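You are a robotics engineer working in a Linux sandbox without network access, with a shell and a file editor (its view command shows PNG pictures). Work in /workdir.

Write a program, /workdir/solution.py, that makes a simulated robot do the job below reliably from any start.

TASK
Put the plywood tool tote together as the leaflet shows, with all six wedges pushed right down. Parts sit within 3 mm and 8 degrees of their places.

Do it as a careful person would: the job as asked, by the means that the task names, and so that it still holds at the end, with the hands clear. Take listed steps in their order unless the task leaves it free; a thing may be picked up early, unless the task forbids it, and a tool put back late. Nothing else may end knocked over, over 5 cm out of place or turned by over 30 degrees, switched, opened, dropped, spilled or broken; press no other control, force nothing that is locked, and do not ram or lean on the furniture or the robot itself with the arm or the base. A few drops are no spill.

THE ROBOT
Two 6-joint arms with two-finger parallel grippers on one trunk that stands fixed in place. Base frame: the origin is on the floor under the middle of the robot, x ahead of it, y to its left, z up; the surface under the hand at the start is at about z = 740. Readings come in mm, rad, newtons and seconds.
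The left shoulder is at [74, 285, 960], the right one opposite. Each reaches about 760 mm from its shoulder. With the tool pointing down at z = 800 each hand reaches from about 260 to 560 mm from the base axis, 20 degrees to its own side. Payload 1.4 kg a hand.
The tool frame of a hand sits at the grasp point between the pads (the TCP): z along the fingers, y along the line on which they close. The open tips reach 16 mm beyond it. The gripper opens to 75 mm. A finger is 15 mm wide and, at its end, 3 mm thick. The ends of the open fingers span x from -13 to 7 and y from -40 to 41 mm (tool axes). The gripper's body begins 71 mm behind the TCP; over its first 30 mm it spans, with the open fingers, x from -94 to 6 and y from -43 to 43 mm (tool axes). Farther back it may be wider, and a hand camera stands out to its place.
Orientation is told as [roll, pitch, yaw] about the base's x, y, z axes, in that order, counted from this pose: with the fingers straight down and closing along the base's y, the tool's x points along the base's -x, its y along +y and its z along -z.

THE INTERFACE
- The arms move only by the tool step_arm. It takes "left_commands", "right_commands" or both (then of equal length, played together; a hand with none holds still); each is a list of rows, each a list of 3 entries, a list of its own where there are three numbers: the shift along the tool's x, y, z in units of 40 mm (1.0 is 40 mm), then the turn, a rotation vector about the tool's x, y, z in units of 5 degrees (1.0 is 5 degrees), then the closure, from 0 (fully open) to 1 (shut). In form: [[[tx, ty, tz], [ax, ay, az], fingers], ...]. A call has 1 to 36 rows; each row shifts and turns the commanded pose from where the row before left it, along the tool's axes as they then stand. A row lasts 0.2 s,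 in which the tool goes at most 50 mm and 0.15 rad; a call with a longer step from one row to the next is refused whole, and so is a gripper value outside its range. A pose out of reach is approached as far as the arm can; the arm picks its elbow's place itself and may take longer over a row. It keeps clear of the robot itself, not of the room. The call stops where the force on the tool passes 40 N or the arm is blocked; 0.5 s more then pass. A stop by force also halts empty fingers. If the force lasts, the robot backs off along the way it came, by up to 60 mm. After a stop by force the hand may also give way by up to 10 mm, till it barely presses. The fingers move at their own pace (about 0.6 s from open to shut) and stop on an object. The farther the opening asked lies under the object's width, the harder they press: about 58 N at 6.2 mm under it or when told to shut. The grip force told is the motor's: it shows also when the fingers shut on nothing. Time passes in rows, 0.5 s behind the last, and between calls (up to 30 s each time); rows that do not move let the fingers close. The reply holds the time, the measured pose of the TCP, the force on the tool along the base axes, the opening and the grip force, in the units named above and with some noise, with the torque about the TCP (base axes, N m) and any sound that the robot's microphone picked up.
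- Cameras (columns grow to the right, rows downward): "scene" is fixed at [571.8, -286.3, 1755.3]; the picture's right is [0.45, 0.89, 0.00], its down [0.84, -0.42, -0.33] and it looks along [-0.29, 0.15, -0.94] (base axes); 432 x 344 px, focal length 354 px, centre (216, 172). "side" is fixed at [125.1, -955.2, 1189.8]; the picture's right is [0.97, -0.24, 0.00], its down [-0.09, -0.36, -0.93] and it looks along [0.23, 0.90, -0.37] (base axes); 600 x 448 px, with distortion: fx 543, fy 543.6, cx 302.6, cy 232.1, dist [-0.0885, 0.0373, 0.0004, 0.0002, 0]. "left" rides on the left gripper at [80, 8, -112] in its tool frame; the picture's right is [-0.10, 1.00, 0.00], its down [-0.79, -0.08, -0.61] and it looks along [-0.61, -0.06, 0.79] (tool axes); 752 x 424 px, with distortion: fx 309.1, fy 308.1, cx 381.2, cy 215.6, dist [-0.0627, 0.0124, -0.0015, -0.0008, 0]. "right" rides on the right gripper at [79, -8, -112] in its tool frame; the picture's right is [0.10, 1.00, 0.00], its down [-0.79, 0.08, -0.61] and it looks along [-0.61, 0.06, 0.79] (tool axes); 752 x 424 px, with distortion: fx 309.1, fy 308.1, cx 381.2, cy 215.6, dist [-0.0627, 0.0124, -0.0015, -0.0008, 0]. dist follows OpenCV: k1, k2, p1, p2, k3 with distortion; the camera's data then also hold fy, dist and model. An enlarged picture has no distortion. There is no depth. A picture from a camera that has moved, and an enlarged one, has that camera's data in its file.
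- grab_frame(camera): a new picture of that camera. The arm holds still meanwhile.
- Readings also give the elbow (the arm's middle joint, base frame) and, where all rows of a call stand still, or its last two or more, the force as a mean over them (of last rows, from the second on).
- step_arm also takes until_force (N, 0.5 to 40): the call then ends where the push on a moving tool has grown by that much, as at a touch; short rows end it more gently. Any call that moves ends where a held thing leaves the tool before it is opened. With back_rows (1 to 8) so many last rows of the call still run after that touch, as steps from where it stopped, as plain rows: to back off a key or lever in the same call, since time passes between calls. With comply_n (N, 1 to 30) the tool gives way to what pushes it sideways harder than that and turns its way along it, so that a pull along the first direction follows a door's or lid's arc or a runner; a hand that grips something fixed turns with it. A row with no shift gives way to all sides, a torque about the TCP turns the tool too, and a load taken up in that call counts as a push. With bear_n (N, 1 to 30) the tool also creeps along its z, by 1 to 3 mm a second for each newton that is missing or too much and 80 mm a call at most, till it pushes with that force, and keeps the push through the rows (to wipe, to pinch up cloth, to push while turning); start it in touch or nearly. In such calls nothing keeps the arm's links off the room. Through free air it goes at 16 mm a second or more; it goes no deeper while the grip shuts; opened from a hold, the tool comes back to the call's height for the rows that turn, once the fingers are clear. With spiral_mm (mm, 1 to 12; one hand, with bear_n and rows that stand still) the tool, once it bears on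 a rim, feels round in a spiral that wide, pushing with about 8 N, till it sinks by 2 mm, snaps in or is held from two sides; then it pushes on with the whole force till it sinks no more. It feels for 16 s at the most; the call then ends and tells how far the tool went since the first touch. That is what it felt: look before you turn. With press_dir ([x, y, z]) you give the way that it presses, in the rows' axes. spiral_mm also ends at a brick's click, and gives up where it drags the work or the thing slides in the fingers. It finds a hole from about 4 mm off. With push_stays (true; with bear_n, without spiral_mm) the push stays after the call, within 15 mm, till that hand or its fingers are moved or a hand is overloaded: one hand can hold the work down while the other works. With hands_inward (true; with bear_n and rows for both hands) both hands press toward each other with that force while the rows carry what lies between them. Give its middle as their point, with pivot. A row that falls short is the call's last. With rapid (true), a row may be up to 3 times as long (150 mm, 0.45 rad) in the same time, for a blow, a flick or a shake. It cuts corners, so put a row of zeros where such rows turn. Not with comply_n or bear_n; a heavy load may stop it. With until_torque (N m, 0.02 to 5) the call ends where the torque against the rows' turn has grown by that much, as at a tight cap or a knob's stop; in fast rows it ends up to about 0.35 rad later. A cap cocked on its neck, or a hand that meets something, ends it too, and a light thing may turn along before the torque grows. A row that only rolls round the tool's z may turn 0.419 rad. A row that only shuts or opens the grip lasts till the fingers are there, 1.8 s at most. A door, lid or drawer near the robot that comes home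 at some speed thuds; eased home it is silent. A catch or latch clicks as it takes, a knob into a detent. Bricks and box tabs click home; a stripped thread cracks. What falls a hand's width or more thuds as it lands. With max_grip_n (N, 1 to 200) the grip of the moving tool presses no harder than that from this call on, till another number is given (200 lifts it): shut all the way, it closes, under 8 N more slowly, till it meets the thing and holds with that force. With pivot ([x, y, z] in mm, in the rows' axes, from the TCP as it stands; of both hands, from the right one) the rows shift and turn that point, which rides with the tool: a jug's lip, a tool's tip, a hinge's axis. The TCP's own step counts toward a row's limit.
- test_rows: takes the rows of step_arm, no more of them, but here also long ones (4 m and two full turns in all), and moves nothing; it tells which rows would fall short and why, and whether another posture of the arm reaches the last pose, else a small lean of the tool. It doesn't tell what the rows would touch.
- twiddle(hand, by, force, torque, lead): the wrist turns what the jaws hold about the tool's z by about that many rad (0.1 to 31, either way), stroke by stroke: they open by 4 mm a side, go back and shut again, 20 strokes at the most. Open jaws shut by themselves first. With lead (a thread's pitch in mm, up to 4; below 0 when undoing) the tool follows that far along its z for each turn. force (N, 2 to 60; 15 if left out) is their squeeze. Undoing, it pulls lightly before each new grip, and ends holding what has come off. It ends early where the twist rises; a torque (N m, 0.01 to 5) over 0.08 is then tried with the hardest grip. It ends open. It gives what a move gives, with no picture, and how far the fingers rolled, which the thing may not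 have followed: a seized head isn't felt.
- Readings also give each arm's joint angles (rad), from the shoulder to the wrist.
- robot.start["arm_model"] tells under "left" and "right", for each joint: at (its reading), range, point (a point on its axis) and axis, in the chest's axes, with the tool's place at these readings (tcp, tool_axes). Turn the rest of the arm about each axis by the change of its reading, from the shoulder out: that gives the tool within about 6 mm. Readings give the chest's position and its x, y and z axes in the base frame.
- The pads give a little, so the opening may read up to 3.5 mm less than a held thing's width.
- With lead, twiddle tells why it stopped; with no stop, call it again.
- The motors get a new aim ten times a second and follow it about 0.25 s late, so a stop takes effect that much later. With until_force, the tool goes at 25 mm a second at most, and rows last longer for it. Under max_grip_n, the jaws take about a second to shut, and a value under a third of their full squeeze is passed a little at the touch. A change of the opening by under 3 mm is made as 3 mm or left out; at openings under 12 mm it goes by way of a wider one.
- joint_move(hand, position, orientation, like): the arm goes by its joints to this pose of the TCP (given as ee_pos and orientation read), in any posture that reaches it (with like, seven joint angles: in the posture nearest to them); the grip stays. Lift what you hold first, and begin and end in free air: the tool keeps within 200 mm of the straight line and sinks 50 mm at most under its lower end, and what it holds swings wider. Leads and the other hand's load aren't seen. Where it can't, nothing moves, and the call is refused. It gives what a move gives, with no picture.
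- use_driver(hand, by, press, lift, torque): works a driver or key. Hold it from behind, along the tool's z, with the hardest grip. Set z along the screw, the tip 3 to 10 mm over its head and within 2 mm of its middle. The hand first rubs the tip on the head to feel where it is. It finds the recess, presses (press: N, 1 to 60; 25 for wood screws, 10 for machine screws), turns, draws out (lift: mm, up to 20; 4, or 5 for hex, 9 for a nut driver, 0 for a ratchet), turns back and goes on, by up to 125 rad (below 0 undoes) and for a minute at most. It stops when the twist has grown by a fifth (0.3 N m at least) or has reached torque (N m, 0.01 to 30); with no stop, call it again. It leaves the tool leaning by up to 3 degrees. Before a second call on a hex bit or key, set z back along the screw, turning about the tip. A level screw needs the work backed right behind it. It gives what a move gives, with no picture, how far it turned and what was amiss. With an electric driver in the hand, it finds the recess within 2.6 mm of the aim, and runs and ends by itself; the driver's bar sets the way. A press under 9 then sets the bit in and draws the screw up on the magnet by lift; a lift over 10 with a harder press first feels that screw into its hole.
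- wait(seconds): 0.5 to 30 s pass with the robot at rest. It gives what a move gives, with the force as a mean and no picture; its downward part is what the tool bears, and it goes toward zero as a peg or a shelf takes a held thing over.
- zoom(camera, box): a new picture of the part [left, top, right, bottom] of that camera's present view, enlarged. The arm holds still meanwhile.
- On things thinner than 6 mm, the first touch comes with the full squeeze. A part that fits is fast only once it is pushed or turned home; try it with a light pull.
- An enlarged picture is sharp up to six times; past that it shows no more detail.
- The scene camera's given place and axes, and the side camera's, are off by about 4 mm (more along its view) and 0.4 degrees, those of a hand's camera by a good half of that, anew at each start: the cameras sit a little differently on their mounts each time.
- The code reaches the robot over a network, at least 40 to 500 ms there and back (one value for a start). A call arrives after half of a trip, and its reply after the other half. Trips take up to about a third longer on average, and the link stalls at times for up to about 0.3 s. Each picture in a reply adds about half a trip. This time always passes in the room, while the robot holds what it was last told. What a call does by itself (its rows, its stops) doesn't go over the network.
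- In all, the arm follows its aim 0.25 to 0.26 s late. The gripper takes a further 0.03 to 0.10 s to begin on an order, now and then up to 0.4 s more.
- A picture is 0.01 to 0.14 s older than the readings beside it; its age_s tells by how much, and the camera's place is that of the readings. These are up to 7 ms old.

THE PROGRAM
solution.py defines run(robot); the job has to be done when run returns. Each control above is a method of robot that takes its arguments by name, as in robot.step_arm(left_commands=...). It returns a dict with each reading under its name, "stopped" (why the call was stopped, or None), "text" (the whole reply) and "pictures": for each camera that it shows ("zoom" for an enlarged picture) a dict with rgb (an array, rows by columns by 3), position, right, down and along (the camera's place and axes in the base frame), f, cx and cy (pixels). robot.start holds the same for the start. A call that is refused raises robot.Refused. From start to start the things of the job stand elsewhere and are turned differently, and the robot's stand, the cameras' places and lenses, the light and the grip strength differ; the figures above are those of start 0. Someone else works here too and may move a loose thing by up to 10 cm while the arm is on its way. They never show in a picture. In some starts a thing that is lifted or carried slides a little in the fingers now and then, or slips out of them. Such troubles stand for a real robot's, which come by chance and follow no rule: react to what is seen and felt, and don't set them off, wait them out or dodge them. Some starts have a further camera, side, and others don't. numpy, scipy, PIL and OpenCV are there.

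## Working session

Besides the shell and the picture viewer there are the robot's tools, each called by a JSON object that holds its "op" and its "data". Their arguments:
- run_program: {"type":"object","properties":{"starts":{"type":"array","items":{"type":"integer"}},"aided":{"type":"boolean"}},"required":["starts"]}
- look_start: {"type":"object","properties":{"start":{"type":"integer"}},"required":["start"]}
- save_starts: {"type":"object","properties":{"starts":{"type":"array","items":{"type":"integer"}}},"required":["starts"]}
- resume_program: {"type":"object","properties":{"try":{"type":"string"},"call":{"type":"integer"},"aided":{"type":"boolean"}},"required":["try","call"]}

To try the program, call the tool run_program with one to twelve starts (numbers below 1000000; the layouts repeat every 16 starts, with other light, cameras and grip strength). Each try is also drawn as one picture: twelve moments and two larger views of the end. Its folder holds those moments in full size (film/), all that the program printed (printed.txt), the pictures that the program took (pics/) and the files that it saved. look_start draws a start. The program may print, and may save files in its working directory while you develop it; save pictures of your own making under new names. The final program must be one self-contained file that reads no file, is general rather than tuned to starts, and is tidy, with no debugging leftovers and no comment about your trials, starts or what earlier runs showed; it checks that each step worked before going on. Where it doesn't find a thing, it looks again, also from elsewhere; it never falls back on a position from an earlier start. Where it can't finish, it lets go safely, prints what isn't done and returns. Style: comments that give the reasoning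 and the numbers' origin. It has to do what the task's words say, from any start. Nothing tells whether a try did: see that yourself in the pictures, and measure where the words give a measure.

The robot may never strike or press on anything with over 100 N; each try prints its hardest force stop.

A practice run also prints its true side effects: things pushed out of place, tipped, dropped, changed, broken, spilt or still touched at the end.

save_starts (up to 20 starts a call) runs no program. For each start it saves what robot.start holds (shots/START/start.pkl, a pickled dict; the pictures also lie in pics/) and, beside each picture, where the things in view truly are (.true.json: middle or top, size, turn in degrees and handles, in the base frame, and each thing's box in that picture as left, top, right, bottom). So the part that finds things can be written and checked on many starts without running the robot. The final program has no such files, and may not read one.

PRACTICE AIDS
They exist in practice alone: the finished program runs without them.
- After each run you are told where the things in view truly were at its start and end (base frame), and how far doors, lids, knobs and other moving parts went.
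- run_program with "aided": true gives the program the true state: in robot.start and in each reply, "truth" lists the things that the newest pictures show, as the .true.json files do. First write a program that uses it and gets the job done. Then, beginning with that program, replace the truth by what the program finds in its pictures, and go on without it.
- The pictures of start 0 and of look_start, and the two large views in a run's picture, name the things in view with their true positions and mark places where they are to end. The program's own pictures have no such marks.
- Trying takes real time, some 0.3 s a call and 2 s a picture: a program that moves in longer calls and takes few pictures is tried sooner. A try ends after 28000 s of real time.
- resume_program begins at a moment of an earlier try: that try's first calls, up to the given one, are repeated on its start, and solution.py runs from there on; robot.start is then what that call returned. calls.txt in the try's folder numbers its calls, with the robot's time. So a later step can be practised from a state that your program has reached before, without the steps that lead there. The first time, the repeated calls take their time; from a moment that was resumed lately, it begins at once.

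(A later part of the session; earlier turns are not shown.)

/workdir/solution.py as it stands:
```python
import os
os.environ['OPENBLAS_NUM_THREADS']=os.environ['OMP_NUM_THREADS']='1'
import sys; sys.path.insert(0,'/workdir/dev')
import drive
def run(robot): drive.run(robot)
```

```bash
cd /workdir; grep -n "WORK_AREA\|around(" src/*.py | cut -c1-170; cat src/f_find.py
```

```text
src/h_survey.py:5:WORK_AREA = np.array([165, 760, -620, 620])     # what the arms can reach of the table
src/h_survey.py:15:def around(point, reach):
src/h_survey.py:18:    return np.clip(area, np.repeat(WORK_AREA[::2], 2), np.repeat(WORK_AREA[1::2], 2))
src/h_survey.py:76:        wanted = [(group, WORK_AREA, (0, np.pi)) for group in ([self.floor], [self.block], [self.rest, self.bar])]
src/h_survey.py:81:            wanted.append(([holder] + panels, np.r_[WORK_AREA[:2], half], (0, 2 * np.pi)))
src/h_survey.py:102:        self.table_top = np.array([(near, sides[0] + 40), (WORK_AREA[1], sides[1] - 40)])
src/h_survey.py:126:            yield from self.hand_views(around(near, 140), 50)
src/h_survey.py:127:            yield from self.hand_views(WORK_AREA, 50)
src/h_survey.py:151:                if (80 < area < 5000 and (np.abs(around(point, 0)[::2] - point[:2]) < 25).all()
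src/k_job.py:75:        standing = likely_places(picture, [(shape, upright)], around(point, reach), (0, np.pi), 8)
src/k_job.py:131:            near, far = around(root.T[:3, 3], 130), around(root.T[:3, 3], 300)
# ---------------------------------------------------------------------------
# Finding things whose place is not known
# ---------------------------------------------------------------------------

GRID = 3.0          # mm between the places tried
TURNS = 12          # directions into which edges are sorted


def edge_maps(picture, plane, xs, ys, known=None):
    """How much each grid point of the plane looks like an edge, for each direction of its normal.
    Known marks the pixels that don't count."""
    points = apply(plane, np.stack(list(np.meshgrid(xs, ys, indexing="ij")) + [np.zeros((len(xs), len(ys)))], -1))
    pixels, depth = picture.project(points)
    shown = picture.within(pixels, depth, 3)
    cell = GRID * picture.f[0] / np.median(depth[shown]) if shown.any() else 1.0
    shown &= known is None or picture.sample(known, pixels) == 0
    flat = picture.sample(cv2.GaussianBlur(picture.tones, (0, 0), max(0.3 * cell, 0.1)), pixels)
    gx, gy = np.gradient(flat, axis=(0, 1))
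    xx, xy, yy = (gx * gx).sum(2), (gx * gy).sum(2), (gy * gy).sum(2)
    maps = []
    for angle in np.arange(TURNS) * np.pi / TURNS:
        c, s = np.cos(angle), np.sin(angle)
        across = c * c * xx + 2 * c * s * xy + s * s * yy
        like = (across / (across + 0.04 ** 2) * (across / (xx + yy + 1e-9)) ** 4 * shown).astype(np.float32)
        like = cv2.dilate(like, np.ones((3, 3), np.uint8))
        # An edge counts for less where there are many, as on the leaflet.
        maps.append(np.round(100 * (like - cv2.blur(like, (13, 13)))).astype(np.int16))
    return maps


def best_matches(picture, planes, area, outlines, keep, known=None):
    """Tries each outline at each grid point of the area (x0, x1, y0, y1), and gives the best as number and place.
    An outline's rows are a point's x and y, its edge's direction, and the number of the plane that it lies in."""
    rim = int(np.abs(outlines[..., :2]).max() / GRID) + 2
    xs, ys = (np.arange(a - rim * GRID, b + rim * GRID, GRID) for a, b in (area[:2], area[2:]))
    maps = [layer for plane in planes for layer in edge_maps(picture, plane, xs, ys, known)]
    cells = np.round(outlines[..., :2] / GRID) + rim
    layers = np.round((outlines[..., 2] / np.pi + 0.5) * TURNS) % TURNS + TURNS * outlines[..., 3]
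    nx, ny = len(xs) - 2 * rim, len(ys) - 2 * rim
    best, which = np.full((nx, ny), -10 ** 4, np.int16), np.zeros((nx, ny), int)
    for number, rows in enumerate(np.dstack([cells, layers]).astype(int).tolist()):
        total = np.zeros((nx, ny), np.int16)
        for i, j, k in rows:
            total += maps[k][i:i + nx, j:j + ny]
        which[total > best] = number
        best = np.maximum(best, total)
    matches = []
    for _ in range(keep):
        i, j = np.unravel_index(best.argmax(), best.shape)
        matches.append((which[i, j], np.array([xs[i + rim], ys[j + rim], 0])))
        best[max(i - 3, 0):i + 4, max(j - 3, 0):j + 4] = -10 ** 4
    return matches


def likely_places(picture, members, area, turns, keep):
    """The best poses on the table, within the area and between two turns, for shapes at poses relative to one another."""
    bodies = [Body("", shape, T) for shape, T in members]
    rows = []
    for body in bodies:
        T, e = body.T, body.shape.edge
        e = np.hstack([apply(T, e[:, :3])] + [e[:, k:k + 3] @ T[:3, :3].T for k in (3, 6, 9)])
        rows.append(e[(np.abs(e[:, 5]) < 0.01) & (np.maximum(e[:, 8], e[:, 11]) > 0.4)])
    rows = np.vstack(rows)
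    rows = rows[unhidden(3000 * Z, rows[:, :3], bodies)]
    levels, counts = np.unique(rows[:, 2].round(), return_counts=True)
    levels = levels[counts >= 0.04 * len(rows)]
    rows = rows[np.isin(rows[:, 2].round(), levels)]
    rows = rows[np.random.default_rng(0).permutation(len(rows))[:110]]
    yaws = np.arange(*turns, 2 * GRID / norm(rows[:, :2], axis=1).max())
    outlines = np.array([np.c_[rows[:, :3] @ rot(Z * yaw)[:2].T, np.arctan2(rows[:, 4], rows[:, 3]) + yaw,
                               np.searchsorted(levels, rows[:, 2].round())] for yaw in yaws])
    planes = [pose((TABLE + z) * Z) for z in levels]
    return [flat_pose(x, y, TABLE, yaws[k]) for k, (x, y, _) in best_matches(picture, planes, area, outlines, keep)]


def turn_onto(a, b):
    """The least turn that takes direction a to direction b."""
    return rot(unit(cross(a, b)) * angle_between(a, b))


def slanted_places(picture, shape, point, reach, known, keep=10):
    """The best poses within reach of the point for a part whose face is turned by up to 66 degrees from the camera.
    The face's outline is sought in a plane square to the line of sight. It hardly tells which way the
    face slants, so each pose comes with its mirror image in that plane."""
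    eye = picture.camera.T[:3, 3]
    plane, far = pose(point, turn_onto(Z, eye - point)), norm(eye - point)
    e = shape.edge[np.maximum(shape.edge[:, 7], shape.edge[:, 10]) > 0.99]
    e = e[np.random.default_rng(0).permutation(len(e))[:70]]
    count = np.arange(120)      # slants that are spread evenly, as on a sunflower
    slants = np.arccos(1 - 0.6 * count / len(count))[:, None] * np.c_[np.cos(2.4 * count), np.sin(2.4 * count), 0 * count]
    spins = np.array([rot(Z * spin) @ rot(X * np.pi / 2) for spin in np.arange(0, 2 * np.pi, 2.5 * GRID / shape.radius)])
    turns = (Rotation.from_rotvec(slants).as_matrix()[:, None] @ spins).reshape(-1, 3, 3)
    points, along = ((rows @ turns.transpose(0, 2, 1)) for rows in (e[:, :3] - shape.middle, e[:, 3:6]))
    outlines = np.dstack([points[..., :2] * far / (far - points[..., 2:]), np.arctan2(along[..., 1], along[..., 0]), 0 * along[..., 0]])
    places = []
    for k, place in best_matches(picture, [plane], reach * np.array([-1, 1, -1, 1]), outlines, keep, known):
        middle = apply(plane, place)
        for turn in (turns[k], turns[k] * np.outer((1, 1, -1), (1, -1, 1))):
            R = turn_onto(eye - point, eye - middle) @ plane[:3, :3] @ turn
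            places.append(pose(middle - R @ shape.middle, R))
    return places


def redness(picture):
    """From -1 to 1: how far each pixel has the wedges' reddish brown rather than the table's tan."""
    r, g, b = cv2.split(np.log(cv2.GaussianBlur(picture.rgb.astype(np.float32), (0, 0), 1.0) + 6))
    # Light and shade move a colour along one line of these two ratios; the wedges lie 0.12 to 0.22 off it.
    off = (r - g) - 0.5 * (g - b)
    return np.clip((off - picture.camera.tan - 0.08) / 0.04, -1, 1)


def usual_tan(picture):
    r, g, b = cv2.split(np.log(cv2.GaussianBlur(picture.rgb.astype(np.float32), (0, 0), 1.0) + 6))
    return np.median(((r - g) - 0.5 * (g - b))[(r - g > 0.15) & (g - b > 0.15)])


def silhouette(picture, T, scale=1.0):
    """A wedge at T as a small mask, with the pixel of its upper left corner."""
    hulls = [picture.project(apply(T, solid))[0] * scale for solid in WEDGE.solids]
    corner = np.vstack(hulls).min(0).astype(int)
    mask = np.zeros(np.minimum(np.vstack(hulls).max(0).astype(int) - corner + 2, 2000)[::-1], np.uint8)
    for hull in hulls:
        cv2.fillConvexPoly(mask, cv2.convexHull(((hull - corner) * 16).astype(np.int32)), 1, shift=4)
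    return mask, corner


def covered(picture, poses):
    """Which pixels wedges at these poses cover."""
    mask = np.zeros(picture.size[::-1], np.uint8)
    for T in poses:
        for solid in WEDGE.solids:
            pixels, depth = picture.project(apply(T, solid))
            if depth.min() > 25:
                cv2.fillConvexPoly(mask, cv2.convexHull((pixels * 16).astype(np.int32)), 1, shift=4)
    return mask


def on_ray(picture, pixel, z):
    eye, ray = picture.camera.T[:3, 3], picture.rays([pixel])[0]
    return eye + ray * (z - eye[2]) / min(ray[2], -1e-3)


# How a loose part can stand or lie on a level: the turn, and the height of its frame.
WEDGE_LIES = [(np.eye(3), SHANK), (rot(Y * np.pi / 2), 6.0), (rot(X * np.pi / 2), 8.0)]
LIES = {BAR: [(np.eye(3), 8.0), (rot(X * np.pi / 2), 10.0)],
        **{panel: [(np.eye(3), 0.0), (rot(X * np.pi / 2), 4.5)] for panel in (END, SIDE, DIVIDER)}}


def wedge_guesses(picture, evidence, pixel, level):
    """For each way to lie on the level, the two poses near the pixel that cover most of the evidence."""
    scale = min(1.0, 1.5 * norm(on_ray(picture, pixel, level) - picture.camera.T[:3, 3]) / picture.f[0])
    reach = 70
    corner = (np.asarray(pixel) * scale).astype(int) - reach
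    patch = cv2.warpAffine(cv2.GaussianBlur(evidence, (0, 0), 0.4 / scale),
                           np.array([[scale, 0, -corner[0]], [0, scale, -corner[1]]]), (2 * reach, 2 * reach))
    guesses = []
    for k, (R, height) in list(enumerate(WEDGE_LIES))[int(level > TABLE):]:     # one that fell there won't stand
        rated = []
        for yaw in np.arange(0, 360 if k else 180, 10) * DEG:
            mask, at = silhouette(picture, pose(on_ray(picture, pixel, level + height), rot(Z * yaw) @ R), scale)
            if max(mask.shape) < 2 * reach:
                _, gain, _, place = cv2.minMaxLoc(cv2.matchTemplate(patch, mask.astype(np.float32), cv2.TM_CCORR))
                origin = on_ray(picture, pixel + (corner + place - at) / scale, level + height)
                rated.append((gain, yaw, pose(origin, rot(Z * yaw) @ R)))
        rated.sort(key=lambda r: -r[0])
        others = [r for r in rated if abs(np.sin((r[1] - rated[0][1]) / (2 if k else 1))) > 0.4]
        guesses += [r[2] for r in rated[:1] + others[:1]]
    return guesses


def leaflet_edge(picture, near, hiders):
    """The pose of the leaflet's lower edge: the line behind the point near where white paper begins."""
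    rgb = cv2.blur(picture.rgb.astype(np.float32), (2, 2)) + 6
    paper = (np.log(rgb[..., 0] / rgb[..., 2]) < 0.3) * np.clip(rgb.min(2) / np.percentile(rgb.min(2), 97), 0, 1)
    along, back = np.meshgrid(np.arange(-520, 521, 8.0), np.arange(0, 330, 3.0))
    best = (0, None)
    for yaw in np.arange(-24, 25, 1.5) * DEG:
        frame = flat_pose(near[0], near[1], TABLE, yaw)
        points = apply(frame, np.stack([back, along, 0 * back], -1))
        pixels, depth = picture.project(points)
        seen = picture.within(pixels, depth) & unhidden(picture.camera.T[:3, 3], points.reshape(-1, 3), hiders).reshape(back.shape)
        white = picture.sample(paper.astype(np.float32), pixels) * seen
        # Paper behind the line and none before it, over the leaflet's 420 mm.
        step = cv2.filter2D(white, -1, np.outer([-1] * 6 + [0] + [1, 1, 1, 0.5, 0.3, 0.2], np.ones(53)), borderType=cv2.BORDER_CONSTANT)
        i, j = np.unravel_index(step.argmax(), step.shape)
        best = max(best, (step[i, j] / 212, frame @ pose((back[i, j], along[i, j], 0))), key=lambda b: b[0])
    return best[1] if best[0] > 0.15 else None




def table_side(picture, near, start, hiders):
    """How far the table is seen to go on beyond y = start, away from the robot's middle: up to the
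    first line along x at which the tone changes, or at which the picture shows no more of it."""
    ys = start + np.sign(start) * np.arange(0, 400, 8.0)
    points = np.array([[(x, y, TABLE) for x in near + np.arange(20, 400, 10)] for y in ys])
    pixels, depth = picture.project(points)
    seen = picture.within(pixels, depth) & unhidden(picture.camera.T[:3, 3], points.reshape(-1, 3), hiders).reshape(depth.shape)
    tones = picture.sample(picture.tones, pixels)
    for k in range(2, len(ys)):
        both = seen[k] & seen[k - 2]
        if both.sum() < 6 or np.median(norm(tones[k, both] - tones[k - 2, both], axis=1)) > 0.08:
            break
    return ys[k - 2]
```

```bash
cd /workdir; wc -l src/*.py; cat dev/cfg.py; cat build.py; ls runs | tail -8
```

```text
    92 src/a_base.py
   161 src/b_shapes.py
   267 src/c_fit.py
    66 src/d_kin.py
   367 src/e_arm.py
   206 src/f_find.py
   296 src/g_bench.py
   208 src/h_survey.py
   486 src/i_plan.py
   454 src/j_work.py
   435 src/k_job.py
  3038 total
OV='keep'
TROUBLES=10
DROP={}
"""build.py [out] : one self-contained file from src/*.py, without the say() statements"""
import ast,glob,re,sys
parts=[]
for f in sorted(glob.glob('/workdir/src/*.py')):
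    s=open(f).read();lines=s.split('\n');drop=set()
    for node in ast.walk(ast.parse(s)):
        if isinstance(node,ast.Expr) and isinstance(node.value,ast.Call) and getattr(node.value.func,'id','')=='say':
            drop|=set(range(node.lineno-1,node.end_lineno))
    parts.append('\n'.join(l for i,l in enumerate(lines) if i not in drop).strip('\n'))
text=re.sub(r'\n{4,}','\n\n\n','\n\n\n'.join(parts))+'\n'
compile(text,'solution.py','exec');assert 'say(' not in text
open(sys.argv[1] if len(sys.argv)>1 else '/workdir/solution.py','w').write(text)
print(text.count('\n'),'lines; longest',max(map(len,text.split('\n'))))
039_start57
039_start66
039_start72
040_start66
041_start48
041_start49
041_start52
041_start62
```

```bash
cd /workdir; cat src/a_base.py src/b_shapes.py
```

```text
import contextlib
import copy
import itertools

import cv2
import numpy as np
from scipy.spatial import ConvexHull
from scipy.spatial.transform import Rotation

# ---------------------------------------------------------------------------
# Poses (4 x 4 matrices; mm and rad unless a name says degrees)
# ---------------------------------------------------------------------------

X, Y, Z = np.eye(3)
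DEG = np.pi / 180
TOOL_DOWN = np.diag([-1.0, 1.0, -1.0])      # tool axes at orientation [0, 0, 0]
HALF_TURN = np.diag([-1.0, -1.0, 1.0, 1.0])     # about z; it leaves every part as it is
norm, inv = np.linalg.norm, np.linalg.inv


class Trouble(Exception):
    """A step has not worked."""


def must(stopped):
    """Moves return why they were stopped, or None."""
    if stopped:
        raise Trouble(stopped)


def unit(v):
    return np.asarray(v, float) / max(norm(v), 1e-12)


def cross(a, b):
    """np.cross for the last axis, without its overhead."""
    return a[..., [1, 2, 0]] * b[..., [2, 0, 1]] - a[..., [2, 0, 1]] * b[..., [1, 2, 0]]


def rot(vector):
    return cv2.Rodrigues(np.asarray(vector, float))[0]


def rotvec(R):
    return Rotation.from_matrix(R[:3, :3]).as_rotvec()


def pose(p=(0, 0, 0), R=None):
    T = np.eye(4)
    T[:3, 3] = p
    if R is not None:
        T[:3, :3] = R
    return T


def flat_pose(x, y, z, yaw):
    return pose((x, y, z), rot(Z * yaw))


def apply(T, points):
    return np.asarray(points, float) @ T[:3, :3].T + T[:3, 3]


def carried(T, points):
    """Points (n, m, 3) or (m, 3), taken along by each of the poses T (n, 4, 4)."""
    return points @ T[:, :3, :3].transpose(0, 2, 1) + T[:, None, :3, 3]


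def shifted(T, v):
    return pose(v) @ T


def twisted(T, twist, pivot=None):
    """T shifted by twist[:3] and turned by twist[3:] about pivot (base axes)."""
    pivot = T[:3, 3] if pivot is None else pivot
    R = rot(twist[3:])
    return pose(R @ (T[:3, 3] - pivot) + pivot + twist[:3], R @ T[:3, :3])


def difference(A, B):
    """The twist that takes pose B to pose A."""
    return np.r_[A[:3, 3] - B[:3, 3], rotvec(A[:3, :3] @ B[:3, :3].T)]


def heading(T):
    return np.arctan2(T[1, 0], T[0, 0])


def angle_between(a, b):
    return np.arccos(np.clip(unit(a) @ unit(b), -1, 1))


# ---------------------------------------------------------------------------
# Solid models. Sizes were measured in enlarged pictures of the parts.
# ---------------------------------------------------------------------------

def box(x0, x1, y0, y1, z0, z1):
    return np.array(list(itertools.product((x0, x1), (y0, y1), (z0, z1))), float)


def slab(outline, thickness=9.0):
    """A convex outline in x and z, cut from the 9 mm ply."""
    return np.array([(x, s * thickness / 2, z) for x, z in outline for s in (-1, 1)], float)


def strip(x0, x1, z0, z1):
    return box(x0, x1, -4.5, 4.5, z0, z1)


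def mirrored(solids):
    """The solids and their mirror images across x = 0."""
    return solids + [s * (-1, 1, 1) for s in solids]


class Shape:
    """A union of convex solids, with points step mm apart along its outer edges, or at least
    so many on each where the short edges matter. The first solid's edges may be rounded."""

    def __init__(self, solids, step=None, rounding=0.0, least=1):
        self.solids, self.least = solids, least
        faces = [self._planes(s) for s in solids]
        most = max(len(f) for f in faces)
        self.planes = np.array([np.vstack([f] + [f[:1]] * (most - len(f))) for f in faces])
        self.corners = np.vstack(solids)
        self.low, self.high = self.corners.min(0), self.corners.max(0)
        self.middle = (self.low + self.high) / 2
        self.radius = norm(self.corners - self.middle, axis=1).max()
        self.edge = np.zeros((0, 14))
        if step:
            self.edge = np.vstack([self._edge_points(s, f, step, rounding * (s is solids[0])) for s, f in zip(solids, faces)])
        self.outline = self.edge[np.unique((self.edge[:, :3] / 9).round(), axis=0, return_index=True)[1], :3]

    @staticmethod
    def _planes(solid):
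        planes = ConvexHull(solid).equations
        return planes[np.unique(planes.round(4) + 0.0, axis=0, return_index=True)[1]]

    def _edge_points(self, solid, planes, step, rounding):
        """Rows of point, direction, the two faces' normals, length and rounding. Seams,
        where a face is covered by a neighbouring solid, are left out."""
        on = np.abs(solid @ planes[:, :3].T + planes[:, 3]) < 1e-3
        rows = [np.zeros((0, 14))]
        for i, j in itertools.combinations(range(len(planes)), 2):
            ends = solid[on[:, i] & on[:, j]]
            if len(ends) < 2:
                continue
            n1, n2 = planes[i, :3], planes[j, :3]
            along = unit(cross(n1, n2))
            a, b = ends[(ends @ along).argmin()], ends[(ends @ along).argmax()]
            if norm(b - a) < 3:
                continue
            count = max(round(norm(b - a) / step), min(self.least, round(norm(b - a) / 1.5)))
            points = a + np.outer((np.arange(count) + 0.5) / count, b - a)
            bare = np.ones(count, bool)
            for n, other in ((n1, n2), (n2, n1)):
                bare &= self.distance(points + 0.1 * n - 0.3 * unit(other - n * (n @ other))) > 0
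            rest = np.r_[along, n1, n2, norm(b - a) / count, rounding]
            rows.append(np.hstack([points[bare], np.tile(rest, (bare.sum(), 1))]))
        return np.vstack(rows)

    def _heights(self, points):
        """Height of each point over each face: faces, solids, points."""
        planes = self.planes.transpose(1, 0, 2)
        return planes[..., :3] @ points.T + planes[..., 3:]

    def distance(self, points):
        """Distance to the shape, negative inside; too small by a little near corners."""
        return self._heights(points).max(0).min(0)

    def hides(self, eye, points, margin):
        """Which points the shape, grown by margin, hides from the eye; a camera's own housing hides none."""
        a = self._heights(eye[None]) - margin
        if a.max(0).min() < 0:
            return np.zeros(len(points), bool)
        b = self._heights(points) - margin
        crossing = a / np.where(np.abs(a - b) < 1e-9, 1e-9, a - b)
        enter = np.where(a > 0, np.where(b > 0, 2.0, crossing), 0.0).max(0)
        leave = np.where((a <= 0) & (b > 0), crossing, 1.0).min(0)
        return (enter < leave).any(0)


def pierced_tongue(y, half_width, z0, z1):
    """The last 38 mm of a tenon or of the bar: a 12.6 x 9 mm wedge hole and a
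    tip with a 2 mm lead."""
    y0, y1 = y - half_width, y + half_width
    tip = np.vstack([box(122.3, 135, y0, y1, z0, z1), box(138, 138, y0 + 2, y1 - 2, z0 + 2, z1 - 2)])
    return [box(100, 109.7, y0, y1, z0, z1), box(109.7, 122.3, y0, y - 4.5, z0, z1),
            box(109.7, 122.3, y + 4.5, y1, z0, z1), tip]


TABLE = 740.0
HOLE_X = 116.0          # wedge holes, from the middle of the floor or the bar
END_X = 104.5           # middle of an end panel when it is home
TENON_Y = 30.0
SIDE_Y = 55.5
DIVIDER_X = 33.3
DECK_Z = 36.0           # top of the floor and its tenons over the table
WINDOW_Z = 126.0        # middle of the ends' windows
SHANK, HEAD = 21.0, 26.0

# The floor's frame lies on the table under its middle, x along it.
FLOOR = Shape([box(-100, 100, -60, 60, 24, 36)] + mirrored(
    [box(62, 82, -57, 57, 0, 24)] + pierced_tongue(TENON_Y, 13, 24, 36) + pierced_tongue(-TENON_Y, 13, 24, 36)), 6, 1.2)
# A panel's frame lies at the middle of its lower edge, x along that edge.
END = Shape([strip(-80, 80, 0, 23.2), strip(-16.2, 16.2, 23.2, 36.8), strip(-80, 80, 36.8, 63),
             strip(-50.5, 50.5, 63, 90), slab([(-44, 90), (44, 90), (34.3, 117.2), (-34.3, 117.2)]),
             slab([(-28, 134.8), (28, 134.8), (24, 146), (18, 150), (-18, 150), (-24, 146)])] + mirrored(
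    [strip(43.8, 80, 23.2, 36.8), strip(60.5, 80, 63, 90),
     slab([(10.8, 117.2), (34.3, 117.2), (28, 134.8), (10.8, 134.8)])]), 6)
SIDE = Shape([strip(-99.5, 99.5, 0, 27), strip(-28.3, 28.3, 27, 54)] + mirrored(
    [strip(109.5, 121, 0, 27), strip(38.3, 121, 27, 54)]), 6)
DIVIDER = Shape([strip(-50.5, 50.5, 0, 27), strip(-72, 72, 27, 54)] + mirrored([strip(60.5, 72, 0, 27)]), 6)
BAR = Shape([box(-100, 100, -10, 10, -8, 8)] + mirrored(pierced_tongue(0, 10, -8, 8)), 6, 1.2, 9)
# A wedge's frame lies under its head, x across the head's 12 mm.
WEDGE = Shape([box(-6, 6, -8, 8, 0, HEAD), box(-6, 6, -4.2, 4.2, -8.5, 0),
               np.vstack([box(-6, 6, -4.2, 4.2, -8.5, -8.5), box(-4, 4, -3, 3, -SHANK, -SHANK)])], 3, 1.1, 4)
WEIGHTS = {END: 1.0, SIDE: 0.7, DIVIDER: 0.4, BAR: 0.55, WEDGE: 0.04}      # N, by their volumes at 0.65 g/cm3
BLOCK_HOLES = 46.0 * np.arange(6) - 115
BLOCK = Shape([box(-138, 138, -20, -5, 0, 28), box(-138, 138, 5, 20, 0, 28)] +
              [box(max(x - 39, -138), x - 7, -5, 5, 0, 28) for x in BLOCK_HOLES] + [box(122, 138, -5, 5, 0, 28)], 7)
# A holder's x runs along its panels, which stand 55 mm apart on its 9 mm base.
HOLDER = Shape([box(-135, 135, -85, 85, 0, 9)] + mirrored(
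    [box(24, 36, a, b, 9, 25) for a, b in ((-83, -60), (-50, -5), (5, 50), (60, 83))]), 8)
REST = Shape([box(-90, 90, -20, 20, 0, 9)] + mirrored([box(64, 76, -20, 20, 9, 19)]), 8)
# The leaflet's board leans back toward +x from its lower edge.
LEAFLET = Shape([np.array([(x + back, y, z) for x, z in ((0, 2), (148, 271)) for y in (-210, 210) for back in (0, 3)])], 12)


class Body:
    """A shape at a pose, which may ride on another body."""

    def __init__(self, name, shape=None, T=None, parent=None, margin=-0.3):
        self.name, self.shape, self.parent, self.margin = name, shape, parent, margin
        self.local = np.eye(4) if T is None else T
        self.home = None        # for a part of the tote, where it belongs on its parent

    @property
    def T(self):
        return self.local if self.parent is None else self.parent.T @ self.local

    @T.setter
    def T(self, T):
        self.local = T if self.parent is None else inv(self.parent.T) @ T

    def ride_on(self, parent):
        T = self.T
        self.parent = parent
        self.T = T

    def rides_on(self, other):
        return self is other or (self.parent is not None and self.parent.rides_on(other))
```

```bash
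cd /workdir; cat src/c_fit.py src/d_kin.py
```

```text
# ---------------------------------------------------------------------------
# Fitting the models' edges to pictures
# ---------------------------------------------------------------------------

class Picture:
    """A picture and the body of the camera that took it; without rgb, one that is only thought of."""

    def __init__(self, data, camera):
        self.camera, self.rgb = camera, data.get("rgb")
        self.f = np.array([data["f"], data.get("fy") or data["f"]], float)
        # The given centre counts from the picture's corner, arrays from the first pixel's middle.
        self.centre = np.array([data["cx"], data["cy"]], float) - 0.5
        self.dist = np.array(data["dist"], float) if data.get("dist") is not None else np.zeros(5)
        self.size = np.array(data["size"] if self.rgb is None else self.rgb.shape[1::-1])
        if self.rgb is not None:
            # Logarithms make an edge in shadow as strong as one in the light. Shadows
            # hardly change the two colour ratios, so these count for more.
            r, g, b = cv2.split(np.log(cv2.GaussianBlur(self.rgb.astype(np.float32), (0, 0), 0.7) + 25))
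            self.tones = cv2.merge([(r + g + b) / 3, 1.2 * (r - b), 1.2 * (r - g)])

    def fixed(self):
        """The picture with a camera of its own, which stays where it is when the hand moves on."""
        picture = copy.copy(self)
        picture.camera = Body(self.camera.name, None, self.camera.T)
        return picture

    def project(self, points):
        """Pixels and depths of points of the base frame."""
        local = apply(inv(self.camera.T), points)
        depth = local[..., 2]
        xy = np.clip(local[..., :2] / np.maximum(depth, 1.0)[..., None], -2, 2)
        x, y = xy[..., 0], xy[..., 1]
        k1, k2, p1, p2, k3 = self.dist
        r2 = x * x + y * y
        radial = 1 + r2 * (k1 + r2 * (k2 + r2 * k3))
        bent = np.stack([x * radial + 2 * p1 * x * y + p2 * (r2 + 2 * x * x),
                         y * radial + p1 * (r2 + 2 * y * y) + 2 * p2 * x * y], -1)
        return bent * self.f + self.centre, depth

    def within(self, pixels, depth, border=2):
        return (depth > 25) & (pixels > border).all(-1) & (pixels < self.size - 1 - border).all(-1)

    def rays(self, pixels):
        """Directions, in the base frame, of pixels (n, 2)."""
        K = np.array([[self.f[0], 0, self.centre[0]], [0, self.f[1], self.centre[1]], [0, 0, 1]])
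        xy = cv2.undistortPoints(np.asarray(pixels, float).reshape(-1, 1, 2), K, self.dist)[:, 0]
        return np.c_[xy, np.ones(len(xy))] @ self.camera.T[:3, :3].T

    def sample(self, image, pixels):
        pixels = pixels.astype(np.float32)
        return cv2.remap(image, pixels[..., 0], pixels[..., 1], cv2.INTER_LINEAR, borderMode=cv2.BORDER_REPLICATE)


def lens_of(data):
    return {**{key: data.get(key) for key in ("f", "fy", "cx", "cy", "dist")}, "size": data["rgb"].shape[1::-1]}


def unhidden(eye, points, bodies):
    """Which points none of the bodies hides from the eye."""
    seen = np.ones(len(points), bool)
    rays = points - eye
    lengths = norm(rays, axis=1)
    for body in bodies:
        T = body.T
        middle = apply(T, body.shape.middle) - eye
        nearest = rays * (np.clip(rays @ middle / lengths ** 2, 0, 1))[:, None]
        near = seen & (norm(nearest - middle, axis=1) < body.shape.radius + body.margin + 1)
        if near.any():
            back = inv(T)
            seen[near] = ~body.shape.hides(apply(back, eye), apply(back, points[near]), body.margin)
    return seen


def loose(shift, degrees, axes=None, pivot=(0, 0, 0)):
    """How far a pose may be off (one sigma), as columns of twists. The numbers
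    hold along and about the given axes; the turns go round pivot, which is
    told from the body's origin in base axes."""
    axes = np.eye(3) if axes is None else axes[:3, :3]
    shift, turn = np.broadcast_to(shift, 3), np.broadcast_to(degrees, 3) * DEG
    columns = [np.r_[axes[:, i] * shift[i], 0, 0, 0] for i in range(3) if shift[i]]
    columns += [turn[i] * np.r_[cross(np.asarray(pivot, float), axes[:, i]), axes[:, i]] for i in range(3) if turn[i]]
    return np.array(columns).T


def on_table(shift, degrees):
    return loose((shift, shift, 0), (0, 0, degrees))


class Fit:
    """Moves the free bodies (a dict of body: twists from loose()) till the edges
    of the shown bodies lie on edges in the pictures. Ply layers and shadows give
    false edges, so each model point keeps several candidates, and many poses
    are tried before the best few are polished."""

    PEAKS = 6           # candidate edges kept for a model point
    CLUTTER = 0.25      # strength that explains a point no better than chance
    WEIGHT = 0.25       # neighbouring points share their errors, so each counts a quarter

    def __init__(self, pictures, shown, hiding, free, tries=3):
        self.pictures, self.shown, self.hiding = pictures, shown, hiding
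        self.free = sorted(free, key=lambda b: sum(b.rides_on(other) for other in free))
        self.basis = [free[b] for b in self.free]
        self.before = [(b.local, b.T[:3, :3]) for b in self.free]
        ends = np.cumsum([0] + [b.shape[1] for b in self.basis])
        self.spans = [slice(a, b) for a, b in zip(ends, ends[1:])]
        self.size = ends[-1]
        self.random = np.random.default_rng(0)
        if tries:
            self._solve(tries)

    def undo(self):
        for body, (local, _) in zip(self.free, self.before):
            body.local = local

    def _place(self, z):
        self.undo()
        for body, basis, span in zip(self.free, self.basis, self.spans):
            body.T = twisted(body.T, basis @ z[span])

    def _points(self, picture):
        """Visible edge points: pixels, normals, lengths, errors (px, half of one being noise), derivatives, owners, places."""
        camera = picture.camera.T
        eye = camera[:3, 3]
        rows, owners = [], []
        for k, body in enumerate(self.shown):
            T, e = body.T, body.shape.edge
            to_eye = apply(inv(T), eye) - e[:, :3]
            n1, n2 = e[:, 6:9], e[:, 9:12]
            f1, f2 = (to_eye * n1).sum(1, keepdims=True), (to_eye * n2).sum(1, keepdims=True)
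            # A rounded edge shows where the line of sight grazes it.
            grazing = np.abs(f2) * n1 + np.abs(f1) * n2
            inset = e[:, 13:] * (grazing / norm(grazing, axis=1, keepdims=True) - n1 - n2)
            facing = np.maximum(f1, f2)[:, 0] > 0.03 * norm(to_eye, axis=1)
            # Real edges are some 0.2 mm vague; where a rounded one parts two faces in view, the light decides its place.
            vague = 0.2 + 0.4 * e[:, 13:] * (np.minimum(f1, f2) > 0)
            row = [apply(T, e[:, :3] + inset), e[:, 3:6] @ T[:3, :3].T * e[:, 12:13], apply(T, e[:, :3]), vague]
            rows.append(np.hstack(row)[facing])
            owners.append(np.full(facing.sum(), k))
        rows, owners = np.vstack(rows), np.concatenate(owners)
        pixels, depth = picture.project(rows[:, :3])
        span = picture.project(rows[:, :3] + rows[:, 3:6] / 2)[0] - picture.project(rows[:, :3] - rows[:, 3:6] / 2)[0]
        keep = picture.within(pixels, depth) & (norm(span, axis=1) > 1.0)
        keep[keep] = unhidden(eye, rows[keep, 6:9], self.hiding)
        points, owners, pixels, depth, span = rows[keep, :3], owners[keep], pixels[keep], depth[keep], span[keep]
        normal = span[:, ::-1] * (-1, 1) / norm(span, axis=1)[:, None]
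        slope = np.stack([((picture.project(points + 0.1 * a)[0] - pixels) * normal).sum(1) * 10 for a in (X, Y, Z)], 1)
        J = np.zeros((len(points), self.size))
        for body, basis, columns in zip(self.free, self.basis, self.spans):
            sign = np.array([b.rides_on(body) for b in self.shown], float)[owners] - picture.camera.rides_on(body)
            J[:, columns] = sign[:, None] * np.hstack([slope, cross(points - body.T[:3, 3], slope)]) @ basis
        return pixels, normal, span, np.hypot(0.5, rows[keep, 9] * picture.f[0] / depth), J, owners, points

    def _peaks(self, picture, pixels, normal, span, reach):
        """The strongest edges across each model point: offsets in pixels and strengths from 0 to 1."""
        most = int(min(max(reach.max(), self.PEAKS), 120)) + 2
        offsets = np.arange(-most - 1, most + 2)
        line = pixels[:, None] + offsets[None, :, None] * normal[:, None]
        profile = sum(picture.sample(picture.tones, line + t * span[:, None]) for t in (-0.32, -0.16, 0, 0.16, 0.32)) / 5
        step = norm(profile[:, 2:] - profile[:, :-2], axis=2)
        left, here, right = step[:, :-2], step[:, 1:-1], step[:, 2:]
        offsets = offsets[2:-2]
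        peak = (here > left) & (here >= right) & (np.abs(offsets) <= reach[:, None])
        strength = np.where(peak, here ** 2 / (here ** 2 + 0.07 ** 2), 0)
        best = np.argsort(-strength * (1 - 0.3 * np.abs(offsets) / reach[:, None]), axis=1)[:, :self.PEAKS]
        place = offsets + 0.5 * (right - left) / np.maximum(2 * here - left - right, 1e-6)
        return np.take_along_axis(place, best, 1), np.take_along_axis(strength, best, 1)

    def _measure(self, z, spread):
        """Looks for edges round the pose z, as far as a covariance of z says they may be."""
        self._place(z)
        found = []
        for picture in self.pictures:
            pixels, normal, span, fine, J, owners, points = self._points(picture)
            if len(pixels):
                doubt = np.sqrt(((J @ spread) * J).sum(1))
                place, strength = self._peaks(picture, pixels, normal, span, 3 * doubt + 4 * fine + 1)
                found.append((place + (J @ z)[:, None], strength, J, fine, doubt, owners, points))
        if not found:
            return False
        self.place, self.strength, self.J, self.fine, self.doubt, self.owners, self.points = map(np.concatenate, zip(*found))
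        return True

    def _match(self, zs, width, rows=slice(None)):
        miss = (self.place[rows][None] - (zs @ self.J[rows].T)[..., None]).astype(np.float32)
        like = self.strength[rows].astype(np.float32) * np.exp(-0.5 * (miss / width[rows, None].astype(np.float32)) ** 2)
        return miss, like

    def _score(self, zs, width, rows=slice(None), stride=1):
        like = self._match(zs, width, rows)[1].max(2)
        return self.WEIGHT * stride * np.log1p(like / self.CLUTTER).sum(1) - 0.5 * (zs ** 2).sum(1)

    def _descend(self, zs, width, steps):
        for _ in range(steps):
            miss, like = self._match(zs, width)
            total = like.sum(2) + self.CLUTTER
            weight = self.WEIGHT * (1 - self.CLUTTER / total) / width ** 2
            pull = self.WEIGHT * (like * miss).sum(2) / total / width ** 2
            H = (self.J.T * weight[:, None]) @ self.J + np.eye(self.size)
            zs = zs + np.linalg.solve(H, (pull @ self.J - zs)[..., None])[..., 0]
        return zs, H

    def _search(self, z, spread, count, keep):
        """The best distinct poses near z, from count random ones."""
        zs = z + self.random.standard_normal((count, self.size)) @ np.linalg.cholesky(spread).T * 1.2
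        zs[0] = z
        stride = max(1, len(self.J) // 250)
        scores = self._score(zs, np.hypot(self.fine, 0.35 * self.doubt), slice(None, None, stride), stride)
        scores[0] = np.inf
        zs = zs[np.argsort(-scores)]
        for share, survivors in ((0.35, 24), (0.17, 16), (0.08, 10), (0.03, 8)):
            width = np.hypot(self.fine, share * self.doubt)
            zs = self._descend(zs[:survivors], width, 3)[0]
            zs = zs[np.argsort(-self._score(zs, width))]
            moved = zs @ self.J.T / width
            zs = zs[[k for k in range(len(zs)) if all(np.abs(moved[k] - m).mean() > 0.3 for m in moved[:k])]]
        return zs[:keep]

    def _solve(self, tries):
        self.z, self.spread = np.zeros(self.size), np.eye(self.size)
        self.score, self.support, self.hits = 0.0, np.zeros(0), np.zeros(0, int)
        if not self._measure(self.z, self.spread):
            return
        first = inv((self.J.T / np.hypot(2 * self.fine, 0.2 * self.doubt) ** 2) @ self.J * 8 / len(self.J)
                              + np.eye(self.size))
        results = []
        for z in self._search(self.z, self.spread, 400, tries):
            if self._measure(z, first):
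                z = self._search(z, first, 60, 1)[0]
                if self._measure(z, 1e-6 * first):
                    zs, H = self._descend(z[None], self.fine, 4)
                    like = self._match(zs, 1.5 * self.fine)[1][0].max(1)
                    results.append((self._score(zs, self.fine)[0], zs[0], inv(H[0]), like, self.owners))
        if results:
            self.score, self.z, self.spread, self.support, self.hits = max(results, key=lambda r: r[0])
        self._place(self.z)

    def result(self, body):
        """How far a free body was moved, and the covariance of that, both in the sigmas of its looseness."""
        span = self.spans[self.free.index(body)]
        return self.z[span], self.spread[span, span]

    def foreseen(self):
        """The covariance that the pictures would give if half of the edges in view were found."""
        H = np.eye(self.size)
        for picture in self.pictures:
            fine, J = self._points(picture)[3:5]
            H += 0.5 * self.WEIGHT * (J.T / fine ** 2) @ J
        return inv(H)

    def doubt_between(self, body, other, points, spread):
        """Covariances (n, 3, 3) of the body's place against the other's, at each of the points."""
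        J = np.zeros((len(points), self.size, 3))
        for free, basis, columns in zip(self.free, self.basis, self.spans):
            moves = basis[:3].T + cross(basis[3:].T[None], (points - free.T[:3, 3])[:, None])
            J[:, columns] = (body.rides_on(free) - other.rides_on(free)) * moves
        return J.transpose(0, 2, 1) @ spread @ J

    def seen(self, *bodies):
        """How many of the bodies' edge points are in view, and the share of them that lie on an edge."""
        theirs = self.support[np.isin(self.hits, [k for k, body in enumerate(self.shown) if body in bodies])]
        return len(theirs), float((theirs > 0.25).mean()) if len(theirs) else 0.0

    def agrees(self, bodies, least, share):
        count, found = self.seen(*bodies)
        return count >= least and found >= share


# ---------------------------------------------------------------------------
# Kinematics. Lengths and ranges are those of robot.start["arm_model"]. The six
# angles are: swing about the upright, shoulder, elbow and wrist pitch, wrist
# yaw, and roll; with the last two the same way round for both arms.
# ---------------------------------------------------------------------------

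SHOULDER_OUT, UPPER_ARM, WRIST_LINK = 20.0, 264.0, 74.0
FOREARM, FOREARM_BEND = np.hypot(245, 60), np.arctan2(60, 245)
WRIST_TO_TCP = np.array([44.0, 0.0, 166.3])     # tool axes
LOWEST = np.array([-148, -88, 2, -88, -88, -118]) * DEG
HIGHEST = np.array([148, 118, 175, 88, 88, 118]) * DEG


def forward(q, foot):
    """Tool poses, joint points and joint axes for angles q (..., 6); foot lies on the first axis."""
    swing, shoulder, elbow, pitch, yaw, roll = np.moveaxis(np.asarray(q, float), -1, 0)[..., None]
    out = np.cos(swing) * X + np.sin(swing) * Y
    side = np.cos(swing) * Y - np.sin(swing) * X
    forearm = shoulder + elbow - FOREARM_BEND
    tilt = shoulder + elbow + pitch - np.pi / 2
    link, under = np.cos(tilt) * out - np.sin(tilt) * Z, -np.sin(tilt) * out - np.cos(tilt) * Z
    z, across = np.cos(yaw) * link + np.sin(yaw) * side, np.cos(yaw) * side - np.sin(yaw) * link
    x, y = np.cos(roll) * under + np.sin(roll) * across, np.cos(roll) * across - np.sin(roll) * under
    p1 = foot + SHOULDER_OUT * out
    p2 = p1 + UPPER_ARM * (np.sin(shoulder) * out + np.cos(shoulder) * Z)
    p3 = p2 + FOREARM * (np.sin(forearm) * out + np.cos(forearm) * Z)
    wrist = p3 + WRIST_LINK * link
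    T = np.zeros(x.shape[:-1] + (4, 4))
    T[..., :3, :3] = np.stack([x, y, z], -1)
    T[..., :3, 3] = wrist + T[..., :3, :3] @ WRIST_TO_TCP
    T[..., 3, 3] = 1
    points = np.stack([foot + 0 * out, p1, p2, p3, wrist, wrist], -2)
    return T, points, np.stack([Z + 0 * out, side, side, side, -under, z], -2)


def inverse(T, foot, nearest=False):
    """The angles, elbow up, for tool poses (..., 4, 4). Where the arm is too short
    they are NaN, or the nearest with the elbow 5 degrees short of stretched."""
    x, y, z = (T[..., :3, i] for i in range(3))
    wrist = T[..., :3, 3] - T[..., :3, :3] @ WRIST_TO_TCP - foot
    swing = np.arctan2(wrist[..., 1], wrist[..., 0])
    out = np.cos(swing)[..., None] * X + np.sin(swing)[..., None] * Y
    side = cross(Z, out)
    yaw = np.arcsin(np.clip((z * side).sum(-1), -1, 1))
    roll = np.arctan2((x * side).sum(-1), (y * side).sum(-1))
    tilt = np.pi / 2 - np.arctan2((z * out).sum(-1), -z[..., 2])
    a = (wrist * out).sum(-1) - SHOULDER_OUT - WRIST_LINK * np.cos(tilt)
    b = wrist[..., 2] + WRIST_LINK * np.sin(tilt)
    fold = (a * a + b * b - UPPER_ARM ** 2 - FOREARM ** 2) / (2 * UPPER_ARM * FOREARM)
    fold = np.arccos(np.clip(fold, -1, np.cos(5 * DEG)) if nearest else np.where(np.abs(fold) < 1, fold, np.nan))
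    shoulder = np.arctan2(a, b) - np.arctan2(FOREARM * np.sin(fold), UPPER_ARM + FOREARM * np.cos(fold))
    elbow = fold + FOREARM_BEND
    return np.stack([swing, shoulder, elbow, tilt - shoulder - elbow + np.pi / 2, yaw, roll], -1)


def jacobian(q, foot):
    T, points, axes = forward(q, foot)
    return np.hstack([cross(axes, T[:3, 3] - points), axes]).T


def spare(q):
    """The least angle left to any joint's stop, or to a stretched elbow."""
    left = np.minimum(q - LOWEST, HIGHEST - q).min(-1)
    return np.nan_to_num(np.minimum(left, (q[..., 2] - FOREARM_BEND) / 2 - 5 * DEG), nan=-1.0)
```

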